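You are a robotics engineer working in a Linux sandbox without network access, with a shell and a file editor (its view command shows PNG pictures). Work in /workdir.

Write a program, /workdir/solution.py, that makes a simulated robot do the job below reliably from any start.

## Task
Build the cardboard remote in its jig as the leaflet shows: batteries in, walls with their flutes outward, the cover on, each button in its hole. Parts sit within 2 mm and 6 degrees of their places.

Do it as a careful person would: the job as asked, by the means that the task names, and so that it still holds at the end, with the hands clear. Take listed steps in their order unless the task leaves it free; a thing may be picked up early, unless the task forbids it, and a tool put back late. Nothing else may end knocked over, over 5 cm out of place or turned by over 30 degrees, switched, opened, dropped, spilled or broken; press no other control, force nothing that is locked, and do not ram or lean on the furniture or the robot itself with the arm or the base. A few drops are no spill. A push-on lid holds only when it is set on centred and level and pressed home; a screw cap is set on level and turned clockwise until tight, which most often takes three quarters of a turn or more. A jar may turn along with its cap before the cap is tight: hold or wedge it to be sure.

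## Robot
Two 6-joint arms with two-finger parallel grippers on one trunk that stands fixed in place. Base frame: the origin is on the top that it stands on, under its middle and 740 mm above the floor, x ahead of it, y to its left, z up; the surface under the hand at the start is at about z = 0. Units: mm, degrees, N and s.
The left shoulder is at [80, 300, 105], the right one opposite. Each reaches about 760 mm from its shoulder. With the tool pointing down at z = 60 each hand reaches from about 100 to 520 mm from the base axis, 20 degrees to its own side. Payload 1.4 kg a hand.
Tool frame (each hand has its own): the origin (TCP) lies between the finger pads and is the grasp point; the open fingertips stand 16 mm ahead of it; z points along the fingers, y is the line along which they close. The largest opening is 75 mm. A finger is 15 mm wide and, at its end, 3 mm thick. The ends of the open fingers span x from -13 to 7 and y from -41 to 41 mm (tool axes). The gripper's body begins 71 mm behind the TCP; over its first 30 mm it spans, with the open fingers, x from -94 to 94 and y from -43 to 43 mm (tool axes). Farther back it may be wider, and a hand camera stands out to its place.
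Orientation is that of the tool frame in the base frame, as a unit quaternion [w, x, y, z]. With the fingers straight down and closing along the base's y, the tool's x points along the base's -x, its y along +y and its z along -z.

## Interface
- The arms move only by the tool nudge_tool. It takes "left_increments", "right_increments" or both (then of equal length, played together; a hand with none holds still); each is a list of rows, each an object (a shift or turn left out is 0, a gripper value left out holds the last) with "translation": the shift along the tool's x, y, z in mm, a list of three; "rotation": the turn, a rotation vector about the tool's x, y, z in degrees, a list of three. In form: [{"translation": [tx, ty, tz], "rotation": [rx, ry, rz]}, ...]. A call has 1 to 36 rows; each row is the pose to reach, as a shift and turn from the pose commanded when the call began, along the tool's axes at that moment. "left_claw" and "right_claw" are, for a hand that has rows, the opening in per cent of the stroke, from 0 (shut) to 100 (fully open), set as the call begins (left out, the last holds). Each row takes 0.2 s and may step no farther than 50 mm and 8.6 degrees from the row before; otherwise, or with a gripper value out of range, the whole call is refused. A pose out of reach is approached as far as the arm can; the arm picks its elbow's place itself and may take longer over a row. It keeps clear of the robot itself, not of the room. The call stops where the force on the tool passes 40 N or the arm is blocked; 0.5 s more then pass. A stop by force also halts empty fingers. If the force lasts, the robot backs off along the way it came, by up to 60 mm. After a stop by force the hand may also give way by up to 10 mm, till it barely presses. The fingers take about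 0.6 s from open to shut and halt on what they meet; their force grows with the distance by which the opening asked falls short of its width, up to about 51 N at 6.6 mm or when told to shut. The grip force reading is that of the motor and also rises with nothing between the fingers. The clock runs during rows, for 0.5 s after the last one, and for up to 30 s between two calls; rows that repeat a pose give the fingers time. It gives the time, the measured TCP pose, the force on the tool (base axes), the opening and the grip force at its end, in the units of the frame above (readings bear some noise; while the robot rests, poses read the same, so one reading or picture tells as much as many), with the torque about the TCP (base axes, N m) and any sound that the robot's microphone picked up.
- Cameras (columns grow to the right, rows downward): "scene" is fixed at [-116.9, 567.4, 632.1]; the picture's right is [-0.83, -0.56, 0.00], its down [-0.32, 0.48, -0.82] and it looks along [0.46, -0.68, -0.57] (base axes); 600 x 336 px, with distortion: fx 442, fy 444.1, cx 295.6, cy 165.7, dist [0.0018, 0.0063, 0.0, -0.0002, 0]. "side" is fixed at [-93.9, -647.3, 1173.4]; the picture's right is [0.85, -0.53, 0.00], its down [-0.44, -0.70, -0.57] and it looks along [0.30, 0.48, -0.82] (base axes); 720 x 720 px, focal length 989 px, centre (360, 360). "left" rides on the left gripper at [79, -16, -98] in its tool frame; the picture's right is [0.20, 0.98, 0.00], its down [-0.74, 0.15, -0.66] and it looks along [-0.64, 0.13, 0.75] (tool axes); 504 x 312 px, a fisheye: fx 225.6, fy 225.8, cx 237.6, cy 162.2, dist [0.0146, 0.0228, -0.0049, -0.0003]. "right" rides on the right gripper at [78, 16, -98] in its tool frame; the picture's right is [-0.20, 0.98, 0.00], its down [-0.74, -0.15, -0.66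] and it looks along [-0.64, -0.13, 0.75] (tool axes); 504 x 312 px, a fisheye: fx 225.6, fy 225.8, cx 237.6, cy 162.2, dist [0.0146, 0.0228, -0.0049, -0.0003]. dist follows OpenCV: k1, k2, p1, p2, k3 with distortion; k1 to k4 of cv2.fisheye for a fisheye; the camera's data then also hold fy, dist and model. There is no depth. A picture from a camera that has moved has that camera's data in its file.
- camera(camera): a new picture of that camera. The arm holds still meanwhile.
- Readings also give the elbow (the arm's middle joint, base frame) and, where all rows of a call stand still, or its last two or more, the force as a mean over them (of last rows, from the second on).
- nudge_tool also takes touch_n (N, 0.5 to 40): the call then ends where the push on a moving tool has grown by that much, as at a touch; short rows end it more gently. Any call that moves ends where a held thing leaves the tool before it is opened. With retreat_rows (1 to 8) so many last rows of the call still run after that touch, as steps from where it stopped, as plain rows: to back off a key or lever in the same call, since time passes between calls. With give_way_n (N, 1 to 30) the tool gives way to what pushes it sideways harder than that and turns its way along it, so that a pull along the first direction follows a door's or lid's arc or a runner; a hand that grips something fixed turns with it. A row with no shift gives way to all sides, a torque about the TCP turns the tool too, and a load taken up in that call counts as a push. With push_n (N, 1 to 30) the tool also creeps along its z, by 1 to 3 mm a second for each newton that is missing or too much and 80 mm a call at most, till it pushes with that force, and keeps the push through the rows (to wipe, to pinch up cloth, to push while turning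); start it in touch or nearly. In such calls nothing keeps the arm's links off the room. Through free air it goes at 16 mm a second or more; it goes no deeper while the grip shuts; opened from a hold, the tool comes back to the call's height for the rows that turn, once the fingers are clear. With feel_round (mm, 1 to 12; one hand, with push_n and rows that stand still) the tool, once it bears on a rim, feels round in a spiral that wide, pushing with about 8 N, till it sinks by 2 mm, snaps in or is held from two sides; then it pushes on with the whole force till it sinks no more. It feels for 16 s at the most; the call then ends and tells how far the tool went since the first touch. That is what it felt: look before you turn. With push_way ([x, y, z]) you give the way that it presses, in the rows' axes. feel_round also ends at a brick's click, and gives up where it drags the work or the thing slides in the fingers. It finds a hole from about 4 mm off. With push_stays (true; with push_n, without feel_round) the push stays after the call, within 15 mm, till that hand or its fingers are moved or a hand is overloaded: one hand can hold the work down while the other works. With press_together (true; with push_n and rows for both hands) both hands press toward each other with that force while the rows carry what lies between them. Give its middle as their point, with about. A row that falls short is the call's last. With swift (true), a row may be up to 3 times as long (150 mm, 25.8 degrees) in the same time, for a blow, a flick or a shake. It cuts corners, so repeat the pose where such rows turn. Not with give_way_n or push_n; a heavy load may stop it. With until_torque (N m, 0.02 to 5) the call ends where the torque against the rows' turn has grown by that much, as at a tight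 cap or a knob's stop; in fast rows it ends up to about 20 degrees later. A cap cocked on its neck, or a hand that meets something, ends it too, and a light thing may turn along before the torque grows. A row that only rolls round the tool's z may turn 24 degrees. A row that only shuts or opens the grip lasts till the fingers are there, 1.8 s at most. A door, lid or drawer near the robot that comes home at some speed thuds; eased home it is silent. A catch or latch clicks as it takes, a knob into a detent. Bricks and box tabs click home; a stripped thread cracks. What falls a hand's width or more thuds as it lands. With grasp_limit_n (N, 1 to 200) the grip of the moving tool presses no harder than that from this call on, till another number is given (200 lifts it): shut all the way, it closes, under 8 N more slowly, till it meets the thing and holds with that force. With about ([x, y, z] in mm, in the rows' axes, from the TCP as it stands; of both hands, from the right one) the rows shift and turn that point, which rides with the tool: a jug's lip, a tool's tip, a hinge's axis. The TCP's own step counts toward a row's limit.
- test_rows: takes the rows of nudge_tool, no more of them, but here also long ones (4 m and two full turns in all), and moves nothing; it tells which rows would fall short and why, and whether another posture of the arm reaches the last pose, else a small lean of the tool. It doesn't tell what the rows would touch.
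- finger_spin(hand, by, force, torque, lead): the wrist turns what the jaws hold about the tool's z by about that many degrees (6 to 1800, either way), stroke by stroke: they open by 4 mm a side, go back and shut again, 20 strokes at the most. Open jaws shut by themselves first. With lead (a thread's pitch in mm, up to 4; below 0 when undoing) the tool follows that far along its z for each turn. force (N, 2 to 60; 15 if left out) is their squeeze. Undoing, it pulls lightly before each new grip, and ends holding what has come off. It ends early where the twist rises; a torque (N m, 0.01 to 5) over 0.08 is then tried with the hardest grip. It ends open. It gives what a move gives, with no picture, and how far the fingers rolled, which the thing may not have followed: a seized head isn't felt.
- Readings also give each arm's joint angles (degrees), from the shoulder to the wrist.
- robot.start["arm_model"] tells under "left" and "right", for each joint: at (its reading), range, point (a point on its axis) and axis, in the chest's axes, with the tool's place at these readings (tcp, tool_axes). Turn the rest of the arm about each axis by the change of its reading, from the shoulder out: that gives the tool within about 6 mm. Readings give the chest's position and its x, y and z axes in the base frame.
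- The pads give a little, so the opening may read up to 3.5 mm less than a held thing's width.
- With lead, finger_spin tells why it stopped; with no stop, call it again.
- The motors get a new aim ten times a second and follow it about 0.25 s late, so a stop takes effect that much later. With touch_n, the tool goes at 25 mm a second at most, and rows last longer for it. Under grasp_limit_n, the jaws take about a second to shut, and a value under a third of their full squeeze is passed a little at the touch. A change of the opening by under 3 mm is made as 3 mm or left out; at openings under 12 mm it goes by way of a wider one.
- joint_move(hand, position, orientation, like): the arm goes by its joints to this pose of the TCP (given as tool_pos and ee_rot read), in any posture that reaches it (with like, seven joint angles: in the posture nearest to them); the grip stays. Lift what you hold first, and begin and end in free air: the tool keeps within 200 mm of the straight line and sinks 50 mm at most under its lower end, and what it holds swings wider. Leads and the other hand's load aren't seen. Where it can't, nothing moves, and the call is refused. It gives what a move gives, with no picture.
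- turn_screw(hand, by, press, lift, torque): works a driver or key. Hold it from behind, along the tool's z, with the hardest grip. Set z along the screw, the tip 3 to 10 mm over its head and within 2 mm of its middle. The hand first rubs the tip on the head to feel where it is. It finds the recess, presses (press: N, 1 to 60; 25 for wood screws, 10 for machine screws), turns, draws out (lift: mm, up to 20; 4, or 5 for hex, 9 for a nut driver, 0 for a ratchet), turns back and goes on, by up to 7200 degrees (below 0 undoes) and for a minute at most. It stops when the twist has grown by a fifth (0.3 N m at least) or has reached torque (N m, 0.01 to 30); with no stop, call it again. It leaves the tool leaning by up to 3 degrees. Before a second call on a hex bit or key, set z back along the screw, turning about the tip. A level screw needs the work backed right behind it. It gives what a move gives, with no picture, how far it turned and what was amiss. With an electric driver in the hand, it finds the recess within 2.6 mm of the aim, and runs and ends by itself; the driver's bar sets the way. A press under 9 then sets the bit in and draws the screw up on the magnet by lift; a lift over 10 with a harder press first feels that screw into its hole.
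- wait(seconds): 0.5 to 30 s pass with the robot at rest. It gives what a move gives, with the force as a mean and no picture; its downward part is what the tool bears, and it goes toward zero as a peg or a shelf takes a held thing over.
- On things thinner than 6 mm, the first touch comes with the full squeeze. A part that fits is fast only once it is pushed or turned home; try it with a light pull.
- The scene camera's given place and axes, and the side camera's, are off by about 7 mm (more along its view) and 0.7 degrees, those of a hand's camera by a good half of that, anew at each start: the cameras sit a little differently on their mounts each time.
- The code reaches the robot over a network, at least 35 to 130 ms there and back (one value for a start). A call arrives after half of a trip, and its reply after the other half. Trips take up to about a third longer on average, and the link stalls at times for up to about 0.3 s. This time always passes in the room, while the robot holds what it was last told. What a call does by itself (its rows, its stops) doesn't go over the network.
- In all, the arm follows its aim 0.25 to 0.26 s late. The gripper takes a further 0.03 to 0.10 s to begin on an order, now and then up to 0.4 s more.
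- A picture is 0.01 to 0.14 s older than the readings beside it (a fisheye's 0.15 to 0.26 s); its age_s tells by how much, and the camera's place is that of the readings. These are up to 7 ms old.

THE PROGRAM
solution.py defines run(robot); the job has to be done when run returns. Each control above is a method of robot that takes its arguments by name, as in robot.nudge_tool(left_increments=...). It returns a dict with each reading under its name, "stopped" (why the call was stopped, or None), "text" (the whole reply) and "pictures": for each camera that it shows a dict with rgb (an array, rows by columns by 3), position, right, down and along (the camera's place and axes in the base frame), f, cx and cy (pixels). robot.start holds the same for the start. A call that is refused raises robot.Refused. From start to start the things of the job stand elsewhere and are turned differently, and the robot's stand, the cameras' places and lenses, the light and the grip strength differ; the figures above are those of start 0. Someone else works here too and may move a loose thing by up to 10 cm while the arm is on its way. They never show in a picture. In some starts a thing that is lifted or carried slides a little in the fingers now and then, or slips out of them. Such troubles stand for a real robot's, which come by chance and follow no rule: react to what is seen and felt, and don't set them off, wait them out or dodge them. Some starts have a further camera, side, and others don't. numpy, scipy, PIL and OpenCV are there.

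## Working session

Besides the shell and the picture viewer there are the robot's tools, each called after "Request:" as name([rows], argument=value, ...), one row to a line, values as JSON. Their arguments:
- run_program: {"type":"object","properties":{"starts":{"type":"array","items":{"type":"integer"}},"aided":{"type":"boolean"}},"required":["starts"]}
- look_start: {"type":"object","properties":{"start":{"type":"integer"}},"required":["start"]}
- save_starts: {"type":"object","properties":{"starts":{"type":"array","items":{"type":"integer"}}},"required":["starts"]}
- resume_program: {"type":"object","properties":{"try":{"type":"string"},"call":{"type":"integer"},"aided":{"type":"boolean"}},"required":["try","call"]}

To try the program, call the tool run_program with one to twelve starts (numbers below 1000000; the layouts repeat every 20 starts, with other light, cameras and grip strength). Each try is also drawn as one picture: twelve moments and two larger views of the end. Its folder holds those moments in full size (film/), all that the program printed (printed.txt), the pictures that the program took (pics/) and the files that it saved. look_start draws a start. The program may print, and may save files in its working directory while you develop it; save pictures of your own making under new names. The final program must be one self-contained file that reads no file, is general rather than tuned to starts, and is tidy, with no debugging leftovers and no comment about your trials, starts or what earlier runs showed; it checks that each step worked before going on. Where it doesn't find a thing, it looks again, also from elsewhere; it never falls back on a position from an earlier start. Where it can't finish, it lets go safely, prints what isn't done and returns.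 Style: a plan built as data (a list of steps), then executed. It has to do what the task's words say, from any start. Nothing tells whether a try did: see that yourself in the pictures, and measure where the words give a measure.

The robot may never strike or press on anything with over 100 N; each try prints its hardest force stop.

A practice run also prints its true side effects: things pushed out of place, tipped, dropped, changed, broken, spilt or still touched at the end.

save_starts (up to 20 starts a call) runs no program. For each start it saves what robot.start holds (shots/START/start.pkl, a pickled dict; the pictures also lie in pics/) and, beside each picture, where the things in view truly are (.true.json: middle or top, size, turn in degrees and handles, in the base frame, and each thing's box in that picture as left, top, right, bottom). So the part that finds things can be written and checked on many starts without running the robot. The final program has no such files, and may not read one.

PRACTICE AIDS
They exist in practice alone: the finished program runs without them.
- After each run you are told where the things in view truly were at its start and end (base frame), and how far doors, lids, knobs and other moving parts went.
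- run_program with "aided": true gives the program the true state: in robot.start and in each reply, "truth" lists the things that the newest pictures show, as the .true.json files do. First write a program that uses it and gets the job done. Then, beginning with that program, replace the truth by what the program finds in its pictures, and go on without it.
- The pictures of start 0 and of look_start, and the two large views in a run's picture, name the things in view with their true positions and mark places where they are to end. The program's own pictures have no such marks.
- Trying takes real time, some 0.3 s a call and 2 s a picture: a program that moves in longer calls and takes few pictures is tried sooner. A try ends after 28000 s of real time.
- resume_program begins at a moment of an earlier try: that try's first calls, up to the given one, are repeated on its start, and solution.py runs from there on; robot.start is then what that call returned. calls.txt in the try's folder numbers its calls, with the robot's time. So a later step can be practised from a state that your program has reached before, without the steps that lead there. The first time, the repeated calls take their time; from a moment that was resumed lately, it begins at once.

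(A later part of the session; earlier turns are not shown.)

```bash
cd /workdir && cat src/32_bench.py src/40_arm.py
```

```text
# ---------------------------------------------------------------- finding the parts

CELL = 2.0
CELLS = np.stack(np.meshgrid(np.arange(-270, 241, CELL), np.arange(-480, 481, CELL), indexing="ij"), -1)
LEAFLET_X, LEAFLET_SLOPE = 149.0, np.tan(np.radians(30))
STANDS = {"wall": 8.0, "cover": 12.0, "battery": 2.0}
SHIFTS = 1.3 * np.array(list(itertools.product(range(-3, 4), range(-3, 4), [0])))
LIKELY, SURE = 0.22, 0.42


class Thing:
    """A part, and its pose while that is known."""

    def __init__(self, shape):
        self.shape = shape
        self.frame = None
        self.score = 0.0
        self.seated = False


def tilt_of(frame):
    return np.degrees(np.arccos(np.clip(frame[2, 2], -1, 1)))


def beyond_mat(points):
    """How far outside the mat's edge these points are, along x and y; 0 on the mat."""
    return points[..., :2] - np.clip(points[..., :2], (MAT_X[0], MAT_Y[0]), (MAT_X[1], MAT_Y[1]))


def best_views(views, place, count):
    """The nearest views that have the place in sight."""
    pixels = [view.project(place[None]) for view in views]
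    seeing = [view for view, pixel in zip(views, pixels) if view.shows(pixel, 6)[0] and sample(view.clear, pixel)[0] > 0.5]
    return sorted(seeing, key=lambda view: np.linalg.norm(view.eye - place))[:count]


def attitudes(shape):
    """The ways in which a shape can rest on a level top."""
    step = 15 if shape.half.max() < 40 else 3
    rests = [((0, 0, 0), shape.period)]
    if shape.kind in HOLES:
        rests += [((90, 0, 0), 360), ((180, 0, 0), shape.period)] + [((0, 90, 0), 360)] * (shape is BAR)
    if shape.kind == "wall":
        rests += [((90, 0, 0), 180)]
    return [pose(turn=(0, 0, yaw)) @ pose(turn=tip) for tip, period in rests for yaw in range(0, period, step)]


def rest_height(shape, turn):
    """How high a part's middle is over the mat; some kinds come on stands."""
    return shape.depth(turn) + STANDS.get(shape.kind, 0.0) * (tilt_of(turn) < 10)


def blob_filter(points):
    """A filter that answers to a patch like these points, seen from above, with nothing like it around."""
    radius = int(np.abs(points[:, :2]).max() / CELL) + 5
    patch = np.zeros((2 * radius + 1,) * 2, np.uint8)
    cv2.fillConvexPoly(patch, cv2.convexHull(np.round(points[:, 1::-1] / CELL + radius).astype(np.int32)), 1)
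    rim = cv2.dilate(patch, np.ones((9, 9), np.uint8)) - cv2.dilate(patch, np.ones((5, 5), np.uint8))
    return (patch / patch.sum() - rim / rim.sum()).astype(np.float32)


class Bench:
    """What is known about the things on the table."""

    def __init__(self, things):
        self.things = things
        self.leaflet = (-240.0, 240.0)
        self.stands = [(pose((0, 0, 11)), np.array([39, 115, 3.5])), (pose((0, -25.2, 18)), np.array([20.5, 71.3, 3.2]))]

    def first(self, shape):
        return next(thing for thing in self.things if thing.shape is shape)

    def note_leaflet(self, views):
        """Finds the leaflet's side edges."""
        row = int((LEAFLET_X + 18 - CELLS[0, 0, 0]) / CELL)
        bare = CELLS[row, self.colour_maps(views)[10.0][PAINTS.index("card"), row] > 0.7, 1]
        self.leaflet = (bare[bare < -150].max(initial=-260.0) - 5, bare[bare > 150].min(initial=260.0) + 5)

    def beside_leaflet(self, points):
        return np.maximum(self.leaflet[0] - points[..., 1], points[..., 1] - self.leaflet[1])

    def clearance(self, points, boxes):
        """How far the nearest of these points is from table, mat, leaflet, stands and boxes."""
        mat = np.maximum(points[:, 2] - MAT_Z, np.linalg.norm(beyond_mat(points), axis=1))
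        leaflet = np.maximum(0.87 * (LEAFLET_X + LEAFLET_SLOPE * points[:, 2] - points[:, 0]), self.beside_leaflet(points))
        apart = [(np.abs(carry(inverse(frame), points)) - half).max(1).min() for frame, half in boxes + self.stands]
        return min(points[:, 2].min(), mat.min(), leaflet.min() - 3, *apart)

    def note_stands(self):
        """Adds the stands under the parts to the jig and the pad, as things to keep clear of."""
        for thing in self.known():
            blocks = {"wall": [((0, 0, -12), (0.85 * thing.shape.half[0], 9, 4))], "cover": [((0, 0, -8), (25, 80, 6))],
                      "battery": [((x, 0, -4), (4, 9, 4)) for x in (-16, 16)]}.get(thing.shape.kind, [])
            self.stands += [(thing.frame @ pose(place), np.array(half)) for place, half in blocks]

    def known(self, without=None):
        return [thing for thing in self.things if thing.frame is not None and thing is not without]

    def boxes(self, place, reach, without=None):
        """The things near a place, as (pose, half size)."""
        return [(thing.frame, thing.shape.half) for thing in self.known(without) if thing.shape is not BASE
                and (np.abs(carry(inverse(thing.frame), place)) < thing.shape.half + reach).all()]

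    def floor(self, points, without=None):
        """The height of what a thing would rest on at these points."""
        height = np.where(beyond_mat(points).any(-1), 0.0, MAT_Z)
        for thing in self.known(without):
            if thing.shape in (BASE, COVER):
                local = (points[..., :2] - thing.frame[:2, 3]) @ thing.frame[:2, :2]
                top = thing.frame[2, 3] + thing.shape.half[2]
                height = np.where((np.abs(local) < thing.shape.half[:2]).all(-1), np.maximum(height, top), height)
        return height

    def colour_maps(self, views):
        """Maps of the colours at the heights of standing and of lying parts."""
        floor, maps = self.floor(CELLS), {}
        for height in (10.0, 17.0, 25.0):
            points = np.dstack([CELLS, floor + height])
            total, weight = np.zeros((len(HUES),) + floor.shape, np.float32), np.full(floor.shape, 0.02, np.float32)
            for view in views:
                nearness = 200 ** 2 / ((points - view.eye) ** 2).sum(2)
                seen = nearness > 0.3
                pixels = view.project(points[seen])
                share = nearness[seen] ** 2 * view.shows(pixels) * sample(view.clear, pixels)
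                total[:, seen] += share * np.stack([sample(colour, pixels) for colour in paint_maps(view)[:len(HUES)]])
                weight[seen] += share
            maps[height] = total / weight
        return maps

    def guesses(self, thing, maps):
        """For each of the likeliest places of a thing, the poses that it might have there."""
        shape = thing.shape
        free = np.ones(CELLS.shape[:2], np.uint8)
        for other in self.known(thing):
            if other.shape.colour == shape.colour or (other.shape is BASE and PAINTS[shape.colour] == "grey"):
                cells = np.round((carry(other.frame, other.shape.points)[:, :2] - CELLS[0, 0]) / CELL)
                cv2.fillConvexPoly(free, cv2.convexHull(cells[:, ::-1].astype(np.int32)), 0)
        free = cv2.erode(free, np.ones((3, 3), np.uint8))
        flutes = np.float32(0.5 * (shape.kind == "wall")) * ~beyond_mat(CELLS + 12 * np.sign(CELLS)).any(2)
        turns, answers = attitudes(shape), []
        for turn in turns:
            painted = carry(turn, shape.points[shape.paints == shape.colour])
            top = rest_height(shape, turn) + 0.6 * painted[:, 2].max()
            colours = maps[min(maps, key=lambda height: abs(height - top))]
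            answers.append(cv2.filter2D((colours[shape.colour] + flutes * colours[PAINTS.index("card")]) * free, -1,
                                        blob_filter(painted)))
        before_leaflet = np.where(self.beside_leaflet(CELLS) < 15, (LEAFLET_X - CELLS[..., 0]) / 25, 1)
        answers = np.stack(answers) * (cv2.erode(free, np.ones((5, 5), np.uint8)) * np.clip(before_leaflet, 0, 1))
        best = answers.max(0)
        for _ in range(7):
            peak = np.unravel_index(best.argmax(), best.shape)
            distance = np.linalg.norm(CELLS - CELLS[peak], axis=2)
            nearby = answers[:, distance < 9]
            poses = []
            for index in np.argsort(-nearby.max(1))[:8 if shape.half.max() > 40 else 70]:
                if nearby[index].max() > max(0.6 * best[peak], 0.04):
                    poses += self.resting(thing, turns[index], CELLS[distance < 9][nearby[index].argmax()])
            best[distance < 10 + 0.7 * shape.half.max()] = 0
            if poses:
                yield poses

    def resting(self, thing, turn, place):
        """The poses in which a thing may rest at a place: on the top there, in its stand, or over the mat's edge."""
        poses = [moved(turn, (*place, self.floor(place, thing) + rest_height(thing.shape, turn)))]
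        outward = beyond_mat(place * 1.02)
        if tilt_of(turn) < 10 and thing.shape.kind in HOLES and 0 < np.linalg.norm(outward) < 25:
            tip = 28 * np.cross((0, 0, 1), (*unit(outward), 0))
            poses.append(moved(turn, (*(place - 3 * unit(outward)), 15.5), tip))
        return poses

    def settle(self, thing, views, poses):
        """The pose near one of these that fits the views best, and its match."""
        shape, place = thing.shape, poses[0][:3, 3]
        boxes = self.boxes(place, shape.half.max() + 15, thing)
        scores = np.array([match(views, shape, frame, boxes, SHIFTS) for frame in poses])
        results = []
        for index in np.argsort(-scores.max(1))[:4]:
            guess = moved(poses[index], SHIFTS[scores[index].argmax()])
            frame, score = fit(views, shape, guess, self.freedom(thing, guess), boxes)
            results.append((frame, (score + colour_match(views, shape, frame)) / 2))
        return max(results, key=lambda result: result[1])

    def freedom(self, thing, frame):
        """How far a resting thing's pose may be from a guess."""
        if thing.shape.kind not in HOLES:
            return 5, 5, 1, 0.3, 0.3, 10
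        if tilt_of(frame) < 10:
            return 5, 5, 0.05, 0.1, 0.1, 0.1 if thing.shape.kind == "round" else 20
        return 5, 5, 0.3, 2, 2, 20

    def refit(self, thing, views, guess, spread):
        """The pose within some millimetres of the guess at which the views show a thing, and its match."""
        boxes = self.boxes(guess[:3, 3], thing.shape.half.max() + 15, thing)
        scores = match(views, thing.shape, guess, boxes, SHIFTS) - 0.02 * np.linalg.norm(SHIFTS, axis=1)
        return fit(views, thing.shape, guess, spread, boxes, moved(guess, SHIFTS[scores.argmax()]))

    def is_taken(self, thing, frame):
        """Whether another known thing is where this one would be."""
        points, margin = carry(frame, thing.shape.points), 10 if thing.shape.kind == "wall" else 0
        return any((np.abs(carry(inverse(box), points)) < half + margin).all(1).mean() > 0.3
                   for box, half in self.boxes(frame[:3, 3], 110, thing))

    def search(self, things, views):
        """Looks for these things all over the views."""
        for thing in things:
            thing.frame = None
        maps = self.colour_maps(views)
        for least, thing in itertools.product((SURE, LIKELY), things):
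            for poses in self.guesses(thing, maps) if thing.frame is None else ():
                near = best_views(views, poses[0][:3, 3], 3 if thing.shape.kind in HOLES else 6)
                frame, score = self.settle(thing, near, poses)
                TRACE.append((thing.shape.kind, frame[:3, 3].round().tolist(), round(tilt_of(frame)), round(float(score), 2)))  # dev
                if score > least and not self.is_taken(thing, frame):
                    thing.frame, thing.score, least = frame, score, score
                if least > SURE:
                    break


TRACE = []  # dev
# ---------------------------------------------------------------- the arms

JOINTS = [0, 1, 3, 4, 5, 6]
# Swinging the joints' aims to and fro by this much frees them from their friction while the tool hardly moves.
SHAKE = np.array([0.6, 1.2, -1.1, 0.9, 0.8, 0.8])
BACKLASH = np.array([0.15, 0.04, 0.04, 0.06, 0.12, 0.15])
LOCAL_ERROR = 0.12
TRAVEL_Z = 90.0


class Arm:
    """One arm: its kinematics, its commands, and a running estimate of how far its readings are off."""

    def __init__(self, robot, hand):
        self.robot, self.hand = robot, hand
        self.side = 1 if hand == "left" else -1
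        model = robot.start["arm_model"][hand]
        chest = np.array(robot.start["chest position"], float)
        self.rest = np.array(model["at"], float)[JOINTS]
        self.limits = np.array(model["range"], float)[JOINTS]
        self.pivots = np.array(model["point"], float)[JOINTS] + chest
        self.axes = unit(np.array(model["axis"], float)[JOINTS])
        self.rest_tool = pose(np.array(model["tcp"]) + chest, turn_of(np.array(model["tool_axes"]).T))
        self.mount = MOUNTS[hand]
        self.base = np.eye(4)
        # The joints' fixed offsets, their offsets near this posture, the links' sag, and the base's shift and yaw.
        self.errors = np.zeros(19)
        self.doubt = np.diag(np.r_[[1.5] * 6, [LOCAL_ERROR] * 6, [0.5] * 3, 15, 15, 1, 3] ** 2)
        self.seen_at = self.rest
        self.aim = self.sent = None
        self.droop = np.zeros(6)
        self.shaken = False
        self.note(robot.start)

    # -- kinematics, in the robot's base frame

    def forward(self, angles):
        """The tool's pose at these joint angles, and its change (shift, turn) per degree of each joint."""
        frame, axes, pivots = np.eye(4), [], []
        for axis, pivot, angle in zip(self.axes, self.pivots, angles - self.rest):
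            axes.append(frame[:3, :3] @ axis)
            pivots.append(carry(frame, pivot))
            joint = pose(turn=axis * angle)
            joint[:3, 3] = pivot - joint[:3, :3] @ pivot
            frame = frame @ joint
        tool, axes = frame @ self.rest_tool, np.array(axes)
        return tool, np.vstack([np.radians(np.cross(axes, tool[:3, 3] - np.array(pivots))).T, axes.T])

    def solve(self, goal, angles):
        """The joint angles near the given ones that put the tool at the goal, or None."""
        for _ in range(25):
            tool, slope = self.forward(angles)
            error = gap(goal, tool)
            if np.abs(error).max() < 2e-3:
                return angles
            step = np.linalg.solve(slope.T @ slope + 1e-4 * np.eye(6), slope.T @ error)
            angles = angles + step * min(1.0, 25 / np.abs(step).max())
        return None

    # -- true poses, in the kit's frame

    def offset_terms(self, angles):
        """How the first fifteen error terms add to each joint's angle."""
        upper, fore, hand = np.sin(np.radians(np.cumsum(angles[1:4])))
        sag = np.zeros((6, 3))
        sag[1:4] = np.diag([upper + 0.6 * fore + 0.2 * hand - 1, fore + 0.3 * hand - 1, hand])
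        return np.hstack([np.eye(6), np.eye(6), sag])

    def true_base(self):
        return moved(self.base, self.errors[15:18], (0, 0, self.errors[18]))

    def tool_at(self, angles):
        return self.true_base() @ self.forward(angles + self.offset_terms(angles) @ self.errors[:15])[0]

    def angles_for(self, goal, near=None, margin=2.0):
        """The readings at which the tool truly is at the goal, or None if that is out of reach."""
        local = inverse(self.true_base()) @ goal
        if near is None:
            near = self.rest.copy()
            bearing = heading(local[:3, 3] - 45 * local[:3, 0] - 165 * local[:3, 2] - self.pivots[0])
            near[0] = bearing * self.axes[0, 2]
            near[5] = wrapped(heading(-local[:3, 0]) - bearing) * np.sign(self.axes[5, 2])
        angles = self.solve(local, near)
        if angles is None:
            return None
        angles = angles - self.offset_terms(angles - self.errors[:6]) @ self.errors[:15]
        inside = (angles > self.limits[:, 0] + margin) & (angles < self.limits[:, 1] - margin)
        return angles if inside.all() and angles[2] > 18 + 4 * margin else None

    def learn(self, tool, loaded=False, squares=2):
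        """Takes in a pose of the tool that the grid gave, and returns it shifted by the likeliest whole squares.

        It returns None for a pose that is too unlikely. A loaded arm bends, and teaches nothing.
        """
        keep = np.ones(19)
        keep[6:12] = np.exp(-np.linalg.norm(self.angles - self.seen_at) / 80)
        self.errors *= keep
        self.doubt = self.doubt * np.outer(keep, keep) + np.diag((1 - keep ** 2) * LOCAL_ERROR ** 2)
        self.seen_at = self.angles
        expected, base = self.tool_at(self.angles), self.true_base()
        by_joint = np.kron(np.eye(2), base[:3, :3]) @ self.forward(self.angles)[1]
        by_yaw = np.r_[np.radians(np.cross((0, 0, 1), expected[:3, 3] - base[:3, 3])), 0, 0, 1]
        slope = np.c_[by_joint @ self.offset_terms(self.angles), np.eye(6)[:, :3], by_yaw]
        play = by_joint * BACKLASH * (0.4 if self.shaken else 1.0)
        spread = slope @ self.doubt @ slope.T + play @ play.T + np.diag([0.08] * 3 + [0.05] * 3) ** 2
        shifts = GRID * np.array([(x, y, 0, 0, 0, 0) for x, y in itertools.product(range(-squares, squares + 1), repeat=2)])
        news = gap(tool, expected) + shifts
        surprise = (news @ np.linalg.inv(spread + np.diag([1.5] * 3 + [0.5] * 3) ** 2) * news).sum(1)
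        best = surprise.argmin()
        if surprise[best] > 30:
            return None
        if not loaded:
            gain = self.doubt @ slope.T @ np.linalg.inv(spread)
            self.errors += gain @ news[best]
            self.doubt -= gain @ slope @ self.doubt
        return moved(tool, shifts[best, :3])

    # -- sensing

    def note(self, reply):
        w, x, y, z = reply[self.hand + "_ee_rot"]
        self.reading = pose(reply[self.hand + "_tool_pos"], Rotation.from_quat([x, y, z, w]).as_rotvec(degrees=True))
        coarse = np.array(reply[self.hand + "_joint angles"], float)[JOINTS]
        fine = self.solve(self.reading, coarse)
        self.angles = coarse if fine is None else fine
        self.width = float(reply[self.hand + "_gripper_width"])
        self.tool = self.tool_at(self.angles)

    def picture(self):
        return self.robot.camera(camera=self.hand)["pictures"][self.hand]

    def view_of(self, picture):
        view = View(picture, self.tool @ self.mount)
        view.clear = clear_of_hand(view, self.tool, self.width)
        view.width = self.width
        return view

    def look(self, loaded=False, wide=False):
        """A new view; it also tells where the tool truly is. In a wide one the mat's outline is used too."""
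        view = self.view_of(self.picture())
        place_by_grid(view)
        squares = 0 if wide and view.on_grid and place_on_mat(view) else 2
        tool = self.learn(view.frame @ inverse(self.mount), loaded, squares) if view.on_grid else None
        view.on_grid = tool is not None
        view.tool = self.tool = tool if view.on_grid else self.tool
        view.frame = view.tool @ self.mount
        return view

    def find_itself(self):
        """Finds how the camera sits on the hand, and where the robot stands beside the mat."""
        self.take_aim()
        shots = [(self.picture(), self.width)]
        for x, y, yaw in ((240, 260, 30), (270, 200, 50), (220, 300, 0), (300, 120, 70)):
            self.travel(tool_pose((x, self.side * y, 130), -self.side * yaw), 75)
            shots.append((self.picture(), self.width))
            self.set_fingers(45)
            shots.append((self.picture(), self.width))
            self.mount, share = find_mount(self.hand, shots)
            view = self.view_of(shots[-1][0])
            view.frame = moved(view.frame, (-340, -40, 0))
            place_by_grid(view)
            say('mount', gap(self.mount, MOUNTS[self.hand]), share, view.on_grid)  # dev
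            if share > 0.4 and view.on_grid and place_on_mat(view):
                tool = view.frame @ inverse(self.mount)
                self.base = pose(gap(tool, self.tool)[:3] * (1, 1, 0))
                self.learn(tool, squares=0)
                self.tool = self.tool_at(self.angles)
                return
        raise Trouble(f"the {self.hand} camera does not find the mat")

    # -- moving

    def take_aim(self):
        """Sets the commanded pose, from which all rows count, to a known one: the present reading."""
        angles = np.clip(self.angles, self.limits[:, 0] + 2, self.limits[:, 1] - 2)
        tool = self.forward(angles)[0]
        x, y, z, w = Rotation.from_matrix(tool[:3, :3]).as_quat()
        self.aim = self.sent = angles
        try:
            self.note(self.robot.joint_move(hand=self.hand, position=tool[:3, 3].tolist(), orientation=[w, x, y, z],
                                            like=np.insert(angles, 2, 0.0).tolist()))
        except self.robot.Refused:
            self.aim = self.sent = self.angles

    def play(self, path, opening=None, **options):
        """Goes through these joint angles, one a row."""
        if opening is not None:
            options[self.hand + "_claw"] = float(np.clip(opening / 0.75, 0, 100))
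        for first in range(0, len(path), 36):
            back = inverse(self.forward(self.sent)[0])
            orders = np.clip(path[first:first + 36] - self.droop, self.limits[:, 0] + 0.3, self.limits[:, 1] - 0.3)
            steps = [back @ self.forward(angles)[0] for angles in orders]
            options[self.hand + "_increments"] = [
                {"translation": step[:3, 3].tolist(), "rotation": turn_of(step).tolist()} for step in steps]
            reply = self.robot.nudge_tool(**options)
            self.note(reply)
            self.aim, self.sent, options = path[first + len(steps) - 1], orders[-1], {}
            if reply["stopped"]:
                self.take_aim()
                raise Trouble(f"the {self.hand} arm was stopped: {reply['stopped']}")

    def through(self, goals, start=None):
        """The joint angles for these poses, one after the other."""
        path = [self.aim if start is None else start]
        for goal in goals:
            path.append(self.angles_for(goal, path[-1], margin=0.5))
            if path[-1] is None:
                raise Trouble(f"the {self.hand} arm does not reach that far")
        return path[1:]

    def line(self, goal, stride, start=None):
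        """Joint angles along the straight way to the goal, a stride apart."""
        origin = self.tool_at(self.aim if start is None else start)
        way = gap(goal, origin)
        count = int(max(np.linalg.norm(way[:3]) / stride, np.linalg.norm(way[3:]) / min(7.5, 1.5 * stride))) + 1
        return self.through([moved(origin, share * way[:3], share * way[3:])
                             for share in np.arange(1, count + 1) / count], start)

    def hoisted(self, angles, height):
        """These angles, with the shoulder alone turned to bring the tool to that height."""
        angles = angles.copy()
        for _ in range(2):
            angles[1] += (height - self.tool_at(angles)[2, 3]) / self.forward(angles)[1][2, 1]
        return angles

    def swing(self, goal, stride, start=None):
        """Joint angles on a way up to the travelling height, over, and down to the goal."""
        first, last = self.aim if start is None else start, self.angles_for(goal, margin=0.5)
        if last is None:
            raise Trouble(f"the {self.hand} arm does not reach that far")
        heights = np.linspace(max(self.tool_at(first)[2, 3], TRAVEL_Z), max(goal[2, 3], TRAVEL_Z), 25)
        fine = np.array([first, *map(self.hoisted, np.linspace(first, last, 25), heights), last])
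        tools = [self.forward(angles)[0] for angles in fine]
        steps = np.array([gap(after, before) for before, after in zip(tools[:-1], tools[1:])])
        rows = np.r_[0, np.maximum(np.linalg.norm(steps[:, :3], axis=1) / stride,
                                   np.linalg.norm(steps[:, 3:], axis=1) / 7.5).cumsum()]
        count = int(rows[-1]) + 3
        speeds = np.minimum(np.minimum(np.arange(1, count + 1), np.arange(count, 0, -1)), 3)
        marks = rows[-1] * speeds.cumsum() / speeds.sum()
        return list(np.stack([np.interp(marks, rows, joint) for joint in fine.T], 1))

    def shaking(self, path, fade, strength=1.3):
        """The path with a shake laid over it that dies away over so many further rows."""
        sizes = np.r_[np.full(len(path), strength), np.linspace(strength, 0.5, fade), 0.0]
        path = list(path) + [path[-1]] * (fade + 1)
        return [angles + SHAKE * size * (-1) ** row for row, (angles, size) in enumerate(zip(path, sizes))]

    def travel(self, goal, opening=None):
        self.play(self.swing(goal, 30), opening)
        self.shaken = False

    def arrive(self, goal, stride=30.0, opening=None):
        """Travels to a goal in free air and comes to rest exactly there."""
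        path = self.swing(raised(goal, 8), stride)
        self.play(path + self.shaking(self.line(goal, 3, path[-1]), 10), opening)
        self.shaken = True
        self.learn_droop()

    def learn_droop(self):
        """Takes in how far from their aims the joints have come to rest in free air."""
        self.droop = np.clip(self.droop + 0.25 * np.clip(self.angles - self.aim, -0.3, 0.3), -0.5, 0.5)

    def rise(self, height):
        """Goes up without any shake."""
        self.play(list(np.linspace(self.aim, self.hoisted(self.aim, self.tool_at(self.aim)[2, 3] + height), 8)[1:]))
        self.shaken = False

    def creep(self, goal, stride=1.0, fade=8):
        """Goes slowly and exactly to the goal, shaking all the way."""
        self.play(self.shaking(self.line(goal, stride), fade))
        self.shaken = True

    def set_fingers(self, opening, force=None):
        options = {} if force is None else {"grasp_limit_n": force}
        self.play([self.aim] * (2 if force is None else 5), opening, **options)
```

```bash
cd /workdir && cat src/50_grips.py src/70_plan.py exp/devlog.py exp/main.py tmp/res.py
```

```text
# ---------------------------------------------------------------- choosing a grip

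LEANS = (-35.0, 45.0)
UP = np.array([0.0, 0.0, 1.0])


class Handling(NamedTuple):
    """How a kind of part is gripped and put in."""
    headings: tuple  # the hand's headings in the part's frame
    spots: tuple  # the points of the part that may lie between the pads
    force: float
    rims: tuple  # the heights over its seat at which it can catch on something
    release: float  # the height over its seat at which it is let go


def button_handling(step):
    return Handling(tuple(range(0, 360, step)), ((0, 0, 8), (0, 0, 4)), 12, (14.1,), 4.5)


HANDLING = {"battery": Handling((0, 180), ((0, 0, 2),), 15, (4.0,), 0),
            "wall": Handling((0, 180), ((0, 0, 5), (10, 0, 5), (-10, 0, 5)), 20, (TABS,), 0),
            "cover": Handling((90, 270), ((0, 0, 0), (0, -20, 0), (0, -40, 0)), 14, (5.0,), 0),
            "arrow": button_handling(30), "round": button_handling(30),
            "square": button_handling(90), "bar": button_handling(90)}


class Transfer(NamedTuple):
    """One way to take a thing and put it down elsewhere."""
    cost: float
    thing: Thing
    arm: Arm
    width: float
    take: np.ndarray  # the tool's pose as it takes the thing
    goal: np.ndarray  # the thing's pose as it is let go


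@functools.cache
def hand_points(opening):
    """Points all over the fingers, the gripper's body and the camera, in the tool's frame."""
    sections = np.concatenate([np.linspace(lower, upper, 5) for lower, upper in zip(FINGER_SECTIONS, FINGER_SECTIONS[1:])])
    fingers = [(x, side * (y + opening / 2), z) for z, back, pad, outer in sections for side in (1, -1)
               for x in np.linspace(back, FINGER_FRONT, int(3 - back / 6)) for y in (pad, outer)]
    body = itertools.product(np.linspace(-94, 10, 9), np.linspace(-60, 60, 11), (-71, -101))
    camera = itertools.product((68, 80, 92), np.linspace(-30, 30, 7), (-87, -110))
    return np.array([*fingers, *body, *camera])


def lean_of(tool):
    return np.degrees(np.arctan2(-tool[2, 0], -tool[2, 2]))


def grips(thing):
    """The tool's poses in the thing's frame that suit how it lies, each with its width and a cost."""
    shape, handling = thing.shape, HANDLING[thing.shape.kind]
    up = thing.frame[2, :3]
    turned = shape.kind in ("round", "arrow")
    tipped = tilt_of(thing.frame) > 10
    first = heading(up) if turned and tipped else 0
    for yaw, angle in itertools.product(handling.headings, range(-180, 180, 5)):
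        turn = tool_pose((0, 0, 0), first + yaw, angle)
        lean = lean_of(thing.frame @ turn)
        if LEANS[0] - 1 < lean < LEANS[1] + 1 and abs(up @ turn[:3, 1]) < 0.55 and (tipped or angle % 10 == 0 or abs(angle) > 30):
            width = 2 * (shape.half[0] if turned else np.abs(turn[:3, 1]) @ shape.half)
            for (rank, spot), lift in itertools.product(enumerate(handling.spots), (0, 2, 4) if tipped else (0, 1.2, 2.4)):
                cost = abs(lean) + 0.3 * width + 6 * rank + 2 * lift + 40 * abs(up @ turn[:3, 1])
                yield moved(turn, spot + lift * up) @ pose((0, 0, -11)), width, cost


class Planner:
    """Finds the easiest way to bring a thing to one of several poses."""

    def __init__(self, arms, bench):
        self.arms, self.bench = arms, bench
        self.memory = {}

    def is_free(self, thing, tool, opening):
        """Whether the open hand has room here."""
        key = (thing, np.round(tool, 2).tobytes(), opening)
        if key not in self.memory:
            points = carry(tool, hand_points(opening))
            self.memory[key] = self.bench.clearance(points, self.bench.boxes(tool[:3, 3], 120, thing)) > 0.7
        return self.memory[key]

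    def strain(self, arm, tool):
        """How awkward this pose is for the arm; infinite if it is out of reach."""
        key = (arm, np.round(tool, 2).tobytes())
        if key not in self.memory:
            across = -arm.side * carry(inverse(arm.true_base()), tool[:3, 3])[1]
            angles = arm.angles_for(tool, margin=2.5) if across < 200 else None
            self.memory[key] = np.inf
            if angles is not None and arm.angles_for(raised(tool, 32), angles, margin=1.5) is not None:
                self.memory[key] = 0.05 * abs(angles[5]) + 0.6 * max(50 - angles[2], 0) + 0.04 * max(across, 0)
        return self.memory[key]

    def options(self, thing, goals, slack):
        """Transfers to these goals, which the thing may miss by a tilt of up to slack; reach and room unchecked."""
        choices = list(grips(thing))
        for goal in goals:
            turning = np.linalg.norm(gap(goal, thing.frame)[3:]) * (0.02 if thing.shape.kind in HOLES else 0.5)
            for grip, width, cost in choices:
                put = goal @ grip
                lean = lean_of(put)
                for tilt in range(0, slack + 1, 6) if abs(put[2, 1]) < 0.1 else ():
                    eased = lean - np.sign(lean) * tilt
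                    if LEANS[0] - 1 < eased < LEANS[1] + 1 and tilt <= abs(lean):
                        tilted = moved(goal, turn=np.sign(lean) * tilt * put[:3, 1]) if tilt else goal
                        tilted = raised(tilted, thing.shape.depth(tilted) - thing.shape.depth(goal))
                        yield cost + abs(eased) + 1.5 * tilt + turning, thing, grip, width, tilted

    def best(self, things, goals, slack=0, release=0.0):
        """The cheapest transfer of one of these things to one of these poses, or None."""
        best = None
        options = [option for thing in things for option in self.options(thing, goals, slack)]
        for cost, thing, grip, width, goal in sorted(options, key=lambda option: option[0]):
            if best and cost >= best.cost:
                break
            take, put = thing.frame @ grip, goal @ grip
            if self.is_free(thing, take, width + 7) and self.is_free(thing, raised(put, release), width + 4):
                cost += 15 * (not self.is_free(thing, take, width + 16))
                for arm in self.arms:
                    total = cost + self.strain(arm, take)
                    total += self.strain(arm, put) if total < np.inf else 0
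                    if total < (best.cost if best else np.inf):
                        best = Transfer(total, thing, arm, width, take, goal)
        return best

    def spots(self, thing):
        """Free places on the mat, well within the arms' reach."""
        ahead = self.arms[0].true_base()[:2, 3] + (270, 0)
        places = np.array(list(itertools.product(range(-140, 61, 20), range(-300, 301, 20))), float)
        boxes = self.bench.boxes(np.zeros(3), 600, thing) + self.bench.stands
        room = np.min([(np.abs((places - frame[:2, 3]) @ frame[:2, :2]) - half[:2]).max(1) for frame, half in boxes], 0)
        room -= min(thing.shape.half.max(), 30)
        for wish in (ahead + (0, 80 * np.sign(thing.frame[1, 3])), ahead, thing.frame[:2, 3]):
            costs = np.where(room > 12, np.linalg.norm(places - wish, axis=1) - 3 * np.minimum(room, 50), np.inf)
            if costs.min() < np.inf:
                room[np.linalg.norm(places - places[costs.argmin()], axis=1) < 45] = 0
                yield places[costs.argmin()]

    def relay(self, thing):
        """A transfer to a free place where the thing stands, or else lies, better than now; or None."""
        shape = thing.shape
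        upright = [pose(turn=(0, 0, yaw)) for yaw in range(0, 360, 30 if shape.kind in ("round", "arrow") else 90)]
        if tilt_of(thing.frame) > 135:
            lying = [pose(turn=(side, 0, 0)) @ turn for side in (90, -90) for turn in upright]
        else:
            level = moved(thing.frame, -thing.frame[:3, 3], (90 - tilt_of(thing.frame)) * unit(np.cross(UP, thing.frame[:3, 2])))
            lying = [moved(level, turn=(0, 0, yaw - heading(level[:3, 2]))) for yaw in (90, -90)]
        for turns, place in itertools.product((upright, lying)[:1 + (shape.kind in HOLES)], list(self.spots(thing))):
            transfer = self.best([thing], [moved(turn, (*place, MAT_Z + shape.depth(turn))) for turn in turns], 18, 0.5)
            if transfer:
                return transfer
        return None


# ---------------------------------------------------------------- the plan, as the leaflet shows it

BATTERIES = [Seat("far battery", BATTERY, BASE, (10.3, 69.5, 5.2), -90),
             Seat("near battery", BATTERY, BASE, (-10.3, 69.5, 5.2), -90)]
WALLS = [Seat("far long wall", LONG_WALL, BASE, (24.3, 0, 8.2), 90),
         Seat("near long wall", LONG_WALL, BASE, (-24.3, 0, 8.2), -90),
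         Seat("short wall by the pad", SHORT_WALL, BASE, (0, -100.3, 8.2), 0),
         Seat("short wall by the batteries", SHORT_WALL, BASE, (0, 100.3, 8.2), 180)]
LID = Seat("cover", COVER, BASE, (0, 0, 18.4), 0)
BUTTONS = [Seat(name, shape, COVER, (*HOLES[shape.kind][index], -1.9), 90) for name, shape, index in (
    ("arrow button", ARROW, 0), ("white round button", WHITE_ROUND, 0), ("red round button", RED_ROUND, 1),
    ("blue button", SQUARES["blue"], 0), ("yellow button", SQUARES["yellow"], 1),
    ("green button", SQUARES["green"], 2), ("orange button", SQUARES["orange"], 3),
    ("near bar button", BAR, 0), ("far bar button", BAR, 1))]

# Each step: what it is called, the action, and the action's arguments.
PLAN = [("find the jig and the parts", Job.survey, ())]
for group, checked in ((BATTERIES, BATTERIES), (WALLS[:2], WALLS[:2]), (WALLS[2:], WALLS), ([LID], WALLS + [LID]),
                       (BUTTONS, WALLS + [LID] + BUTTONS)):
    PLAN += [(f"put in the {seat.name}", Job.place, (seat,)) for seat in group]
    PLAN += [("check the " + ", ".join(seat.name for seat in checked), Job.check, (checked,))]
PLAN += [("take the hands away", Job.withdraw, ())]


def run(robot):
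    job = Job(robot, [seat.shape for seat in BATTERIES + WALLS + [LID] + BUTTONS])
    for index, (name, action, arguments) in enumerate(PLAN):
        try:
            action(job, *arguments)
        except (Trouble, robot.Refused) as trouble:
            print(f"Could not {name}: {trouble}.")
            print("Not done: " + "; ".join(step[0] for step in PLAN[index:-1]) + ".")
            return
    print("The remote is built.")
# ---- dev logging (not part of the final program)
import pickle, time, traceback
np.set_printoptions(precision=2, suppress=True, linewidth=200)
LOG=[]; VIEWS=[]; TEXT=[]
def say(*a):
    TEXT.append(f'[{len(LOG)} v{len(VIEWS)-1} t{CLOCK[0]:.0f}] '+' '.join(str(x) for x in a))
CLOCK=[0]
class Spy:
    def __init__(s,r): s.r=r; s.start=r.start; s.Refused=r.Refused; s.truth=r.start.get('truth')
    def __getattr__(s,n):
        def f(**k):
            r=getattr(s.r,n)(**k); CLOCK[0]=r.get('t',CLOCK[0])
            LOG.append((n,{a:(len(b) if 'incr' in a else b) for a,b in k.items()},{a:b for a,b in r.items() if a not in('pictures','text')}))
            if r.get('truth'): s.truth=r['truth']
            extra=[f'{a}: {r[a]}' for a in r if a not in s.start and a not in('taken','truth') and 'joints allow' not in a and 'mean' not in a]
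            if extra or r['stopped']: say('REPLY',n,r['stopped'],extra)
            return r
        return f
_look=Arm.look
def _spy_look(self,*a,**k):
    before=self.tool; v=_look(self,*a,**k)
    VIEWS.append(dict(hand=self.hand,rgb=v.rgb.astype(np.uint8),frame=v.frame,tool=v.tool,width=v.width,on_grid=v.on_grid,call=len(LOG),before=before,angles=self.angles,aim=self.aim,shaken=self.shaken,loaded=bool(a or k)))
    return v
Arm.look=_spy_look
def dump():
    for v in VIEWS: v['png']=cv2.imencode('.png',v.pop('rgb'))[1]
    pickle.dump(LOG,open('log.pkl','wb')); open('say.txt','w').write('\n'.join(TEXT)+'\n')
    for i in range(0,len(VIEWS),40): pickle.dump(VIEWS[i:i+40],open(f'views{i//40:02d}.pkl','wb'))

def brief(F): return None if F is None else f'{F[:3,3].round(1)} yaw {heading(F[:3,0]):.0f} tilt {tilt_of(F):.0f}'
_run=run
def run(robot):
    robot=Spy(robot)
    try: _run(robot)
    except Exception: say(traceback.format_exc()); print(traceback.format_exc()[-600:])
    say('END cpu',time.process_time()); dump()
import sys,glob,pickle,re,numpy as np
# res.py RUNPREFIX : verdict per start from the aided truth + events
SE={'long wall':[(24.3,0,19.7,90),(-24.3,0,19.7,-90)],'short wall':[(0,-100.3,19.7,0),(0,100.3,19.7,180)],'battery':[(10.3,69.5,19.7,None),(-10.3,69.5,19.7,None)],'keypad cover':[(0,0,30.4,-90)],'arrow button':[(0,-51,31,0)],'round button':[(-11,-80.2,31,None),(11,-80.2,31,None)],'square button':[(x,y,31,0) for x in(-11,11) for y in(1,-20)],'bar button':[(-11,29,31,90),(11,29,31,90)]}
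JJ={}
for j,ks in {(289,-55):[14],(339,-55):[3],(339,-5):[5,9,10,12,13,15],(339,145):[7],(389,-55):[0,11,17],(389,45):[2,6,8],(389,95):[1,4,16,18],(389,145):[19]}.items():
    for k in ks: JJ[k]=np.array([*j,0.])
if __name__=='__main__':
  for R in sorted(glob.glob(f'/workdir/runs/{sys.argv[1]}*')):
    J=JJ[int(R.split('start')[1])%20]; S=open(R+'/say.txt').read().split('\n'); L=pickle.load(open(R+'/log.pkl','rb'))
    Ts=[r['truth'] for n,k,r in L if r.get('truth') and n=='camera'][-8:]; bad=[]; worst=0
    for n,seats in SE.items():
        for s in seats:
            c=[(np.linalg.norm(np.array(t['centre'])-J-s[:3]),t) for T in Ts[::-1] for t in T if t['name']==n]; c=[x for x in c if x[0]<9]
            if not c: bad+=[n+'?']*(n!='battery'); continue
            d,t=c[0]; per=90 if n[:2] in('ar','sq') else 180 if n[:3]=='bar' else 360; worst=max(worst,d)
            if d>2 or (n!='battery' and t['tilt']>5) or (s[3] is not None and abs((t['yaw']-s[3]+per/2)%per-per/2)>5): bad.append(f"{n} {np.array(t['centre'])-J} y{t['yaw']} t{t['tilt']}")
    print(R.split('/')[-1],S[-2][:32],'lowers',sum(' lower ' in l for l in S),'pushed',sum('pushed' in l for l in S),*(('worst',round(worst,1),'BAD' if bad else 'OK',bad[:5]) if Ts else ()))
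    for l in [l for l in S if re.search('TROUBLE|MEND|REPLY|no transfer|Error| find |relay|SLID',l)][:int(sys.argv[2]) if len(sys.argv)>2 else 8]: print('     ',re.sub(' +',' ',l)[:170])
```

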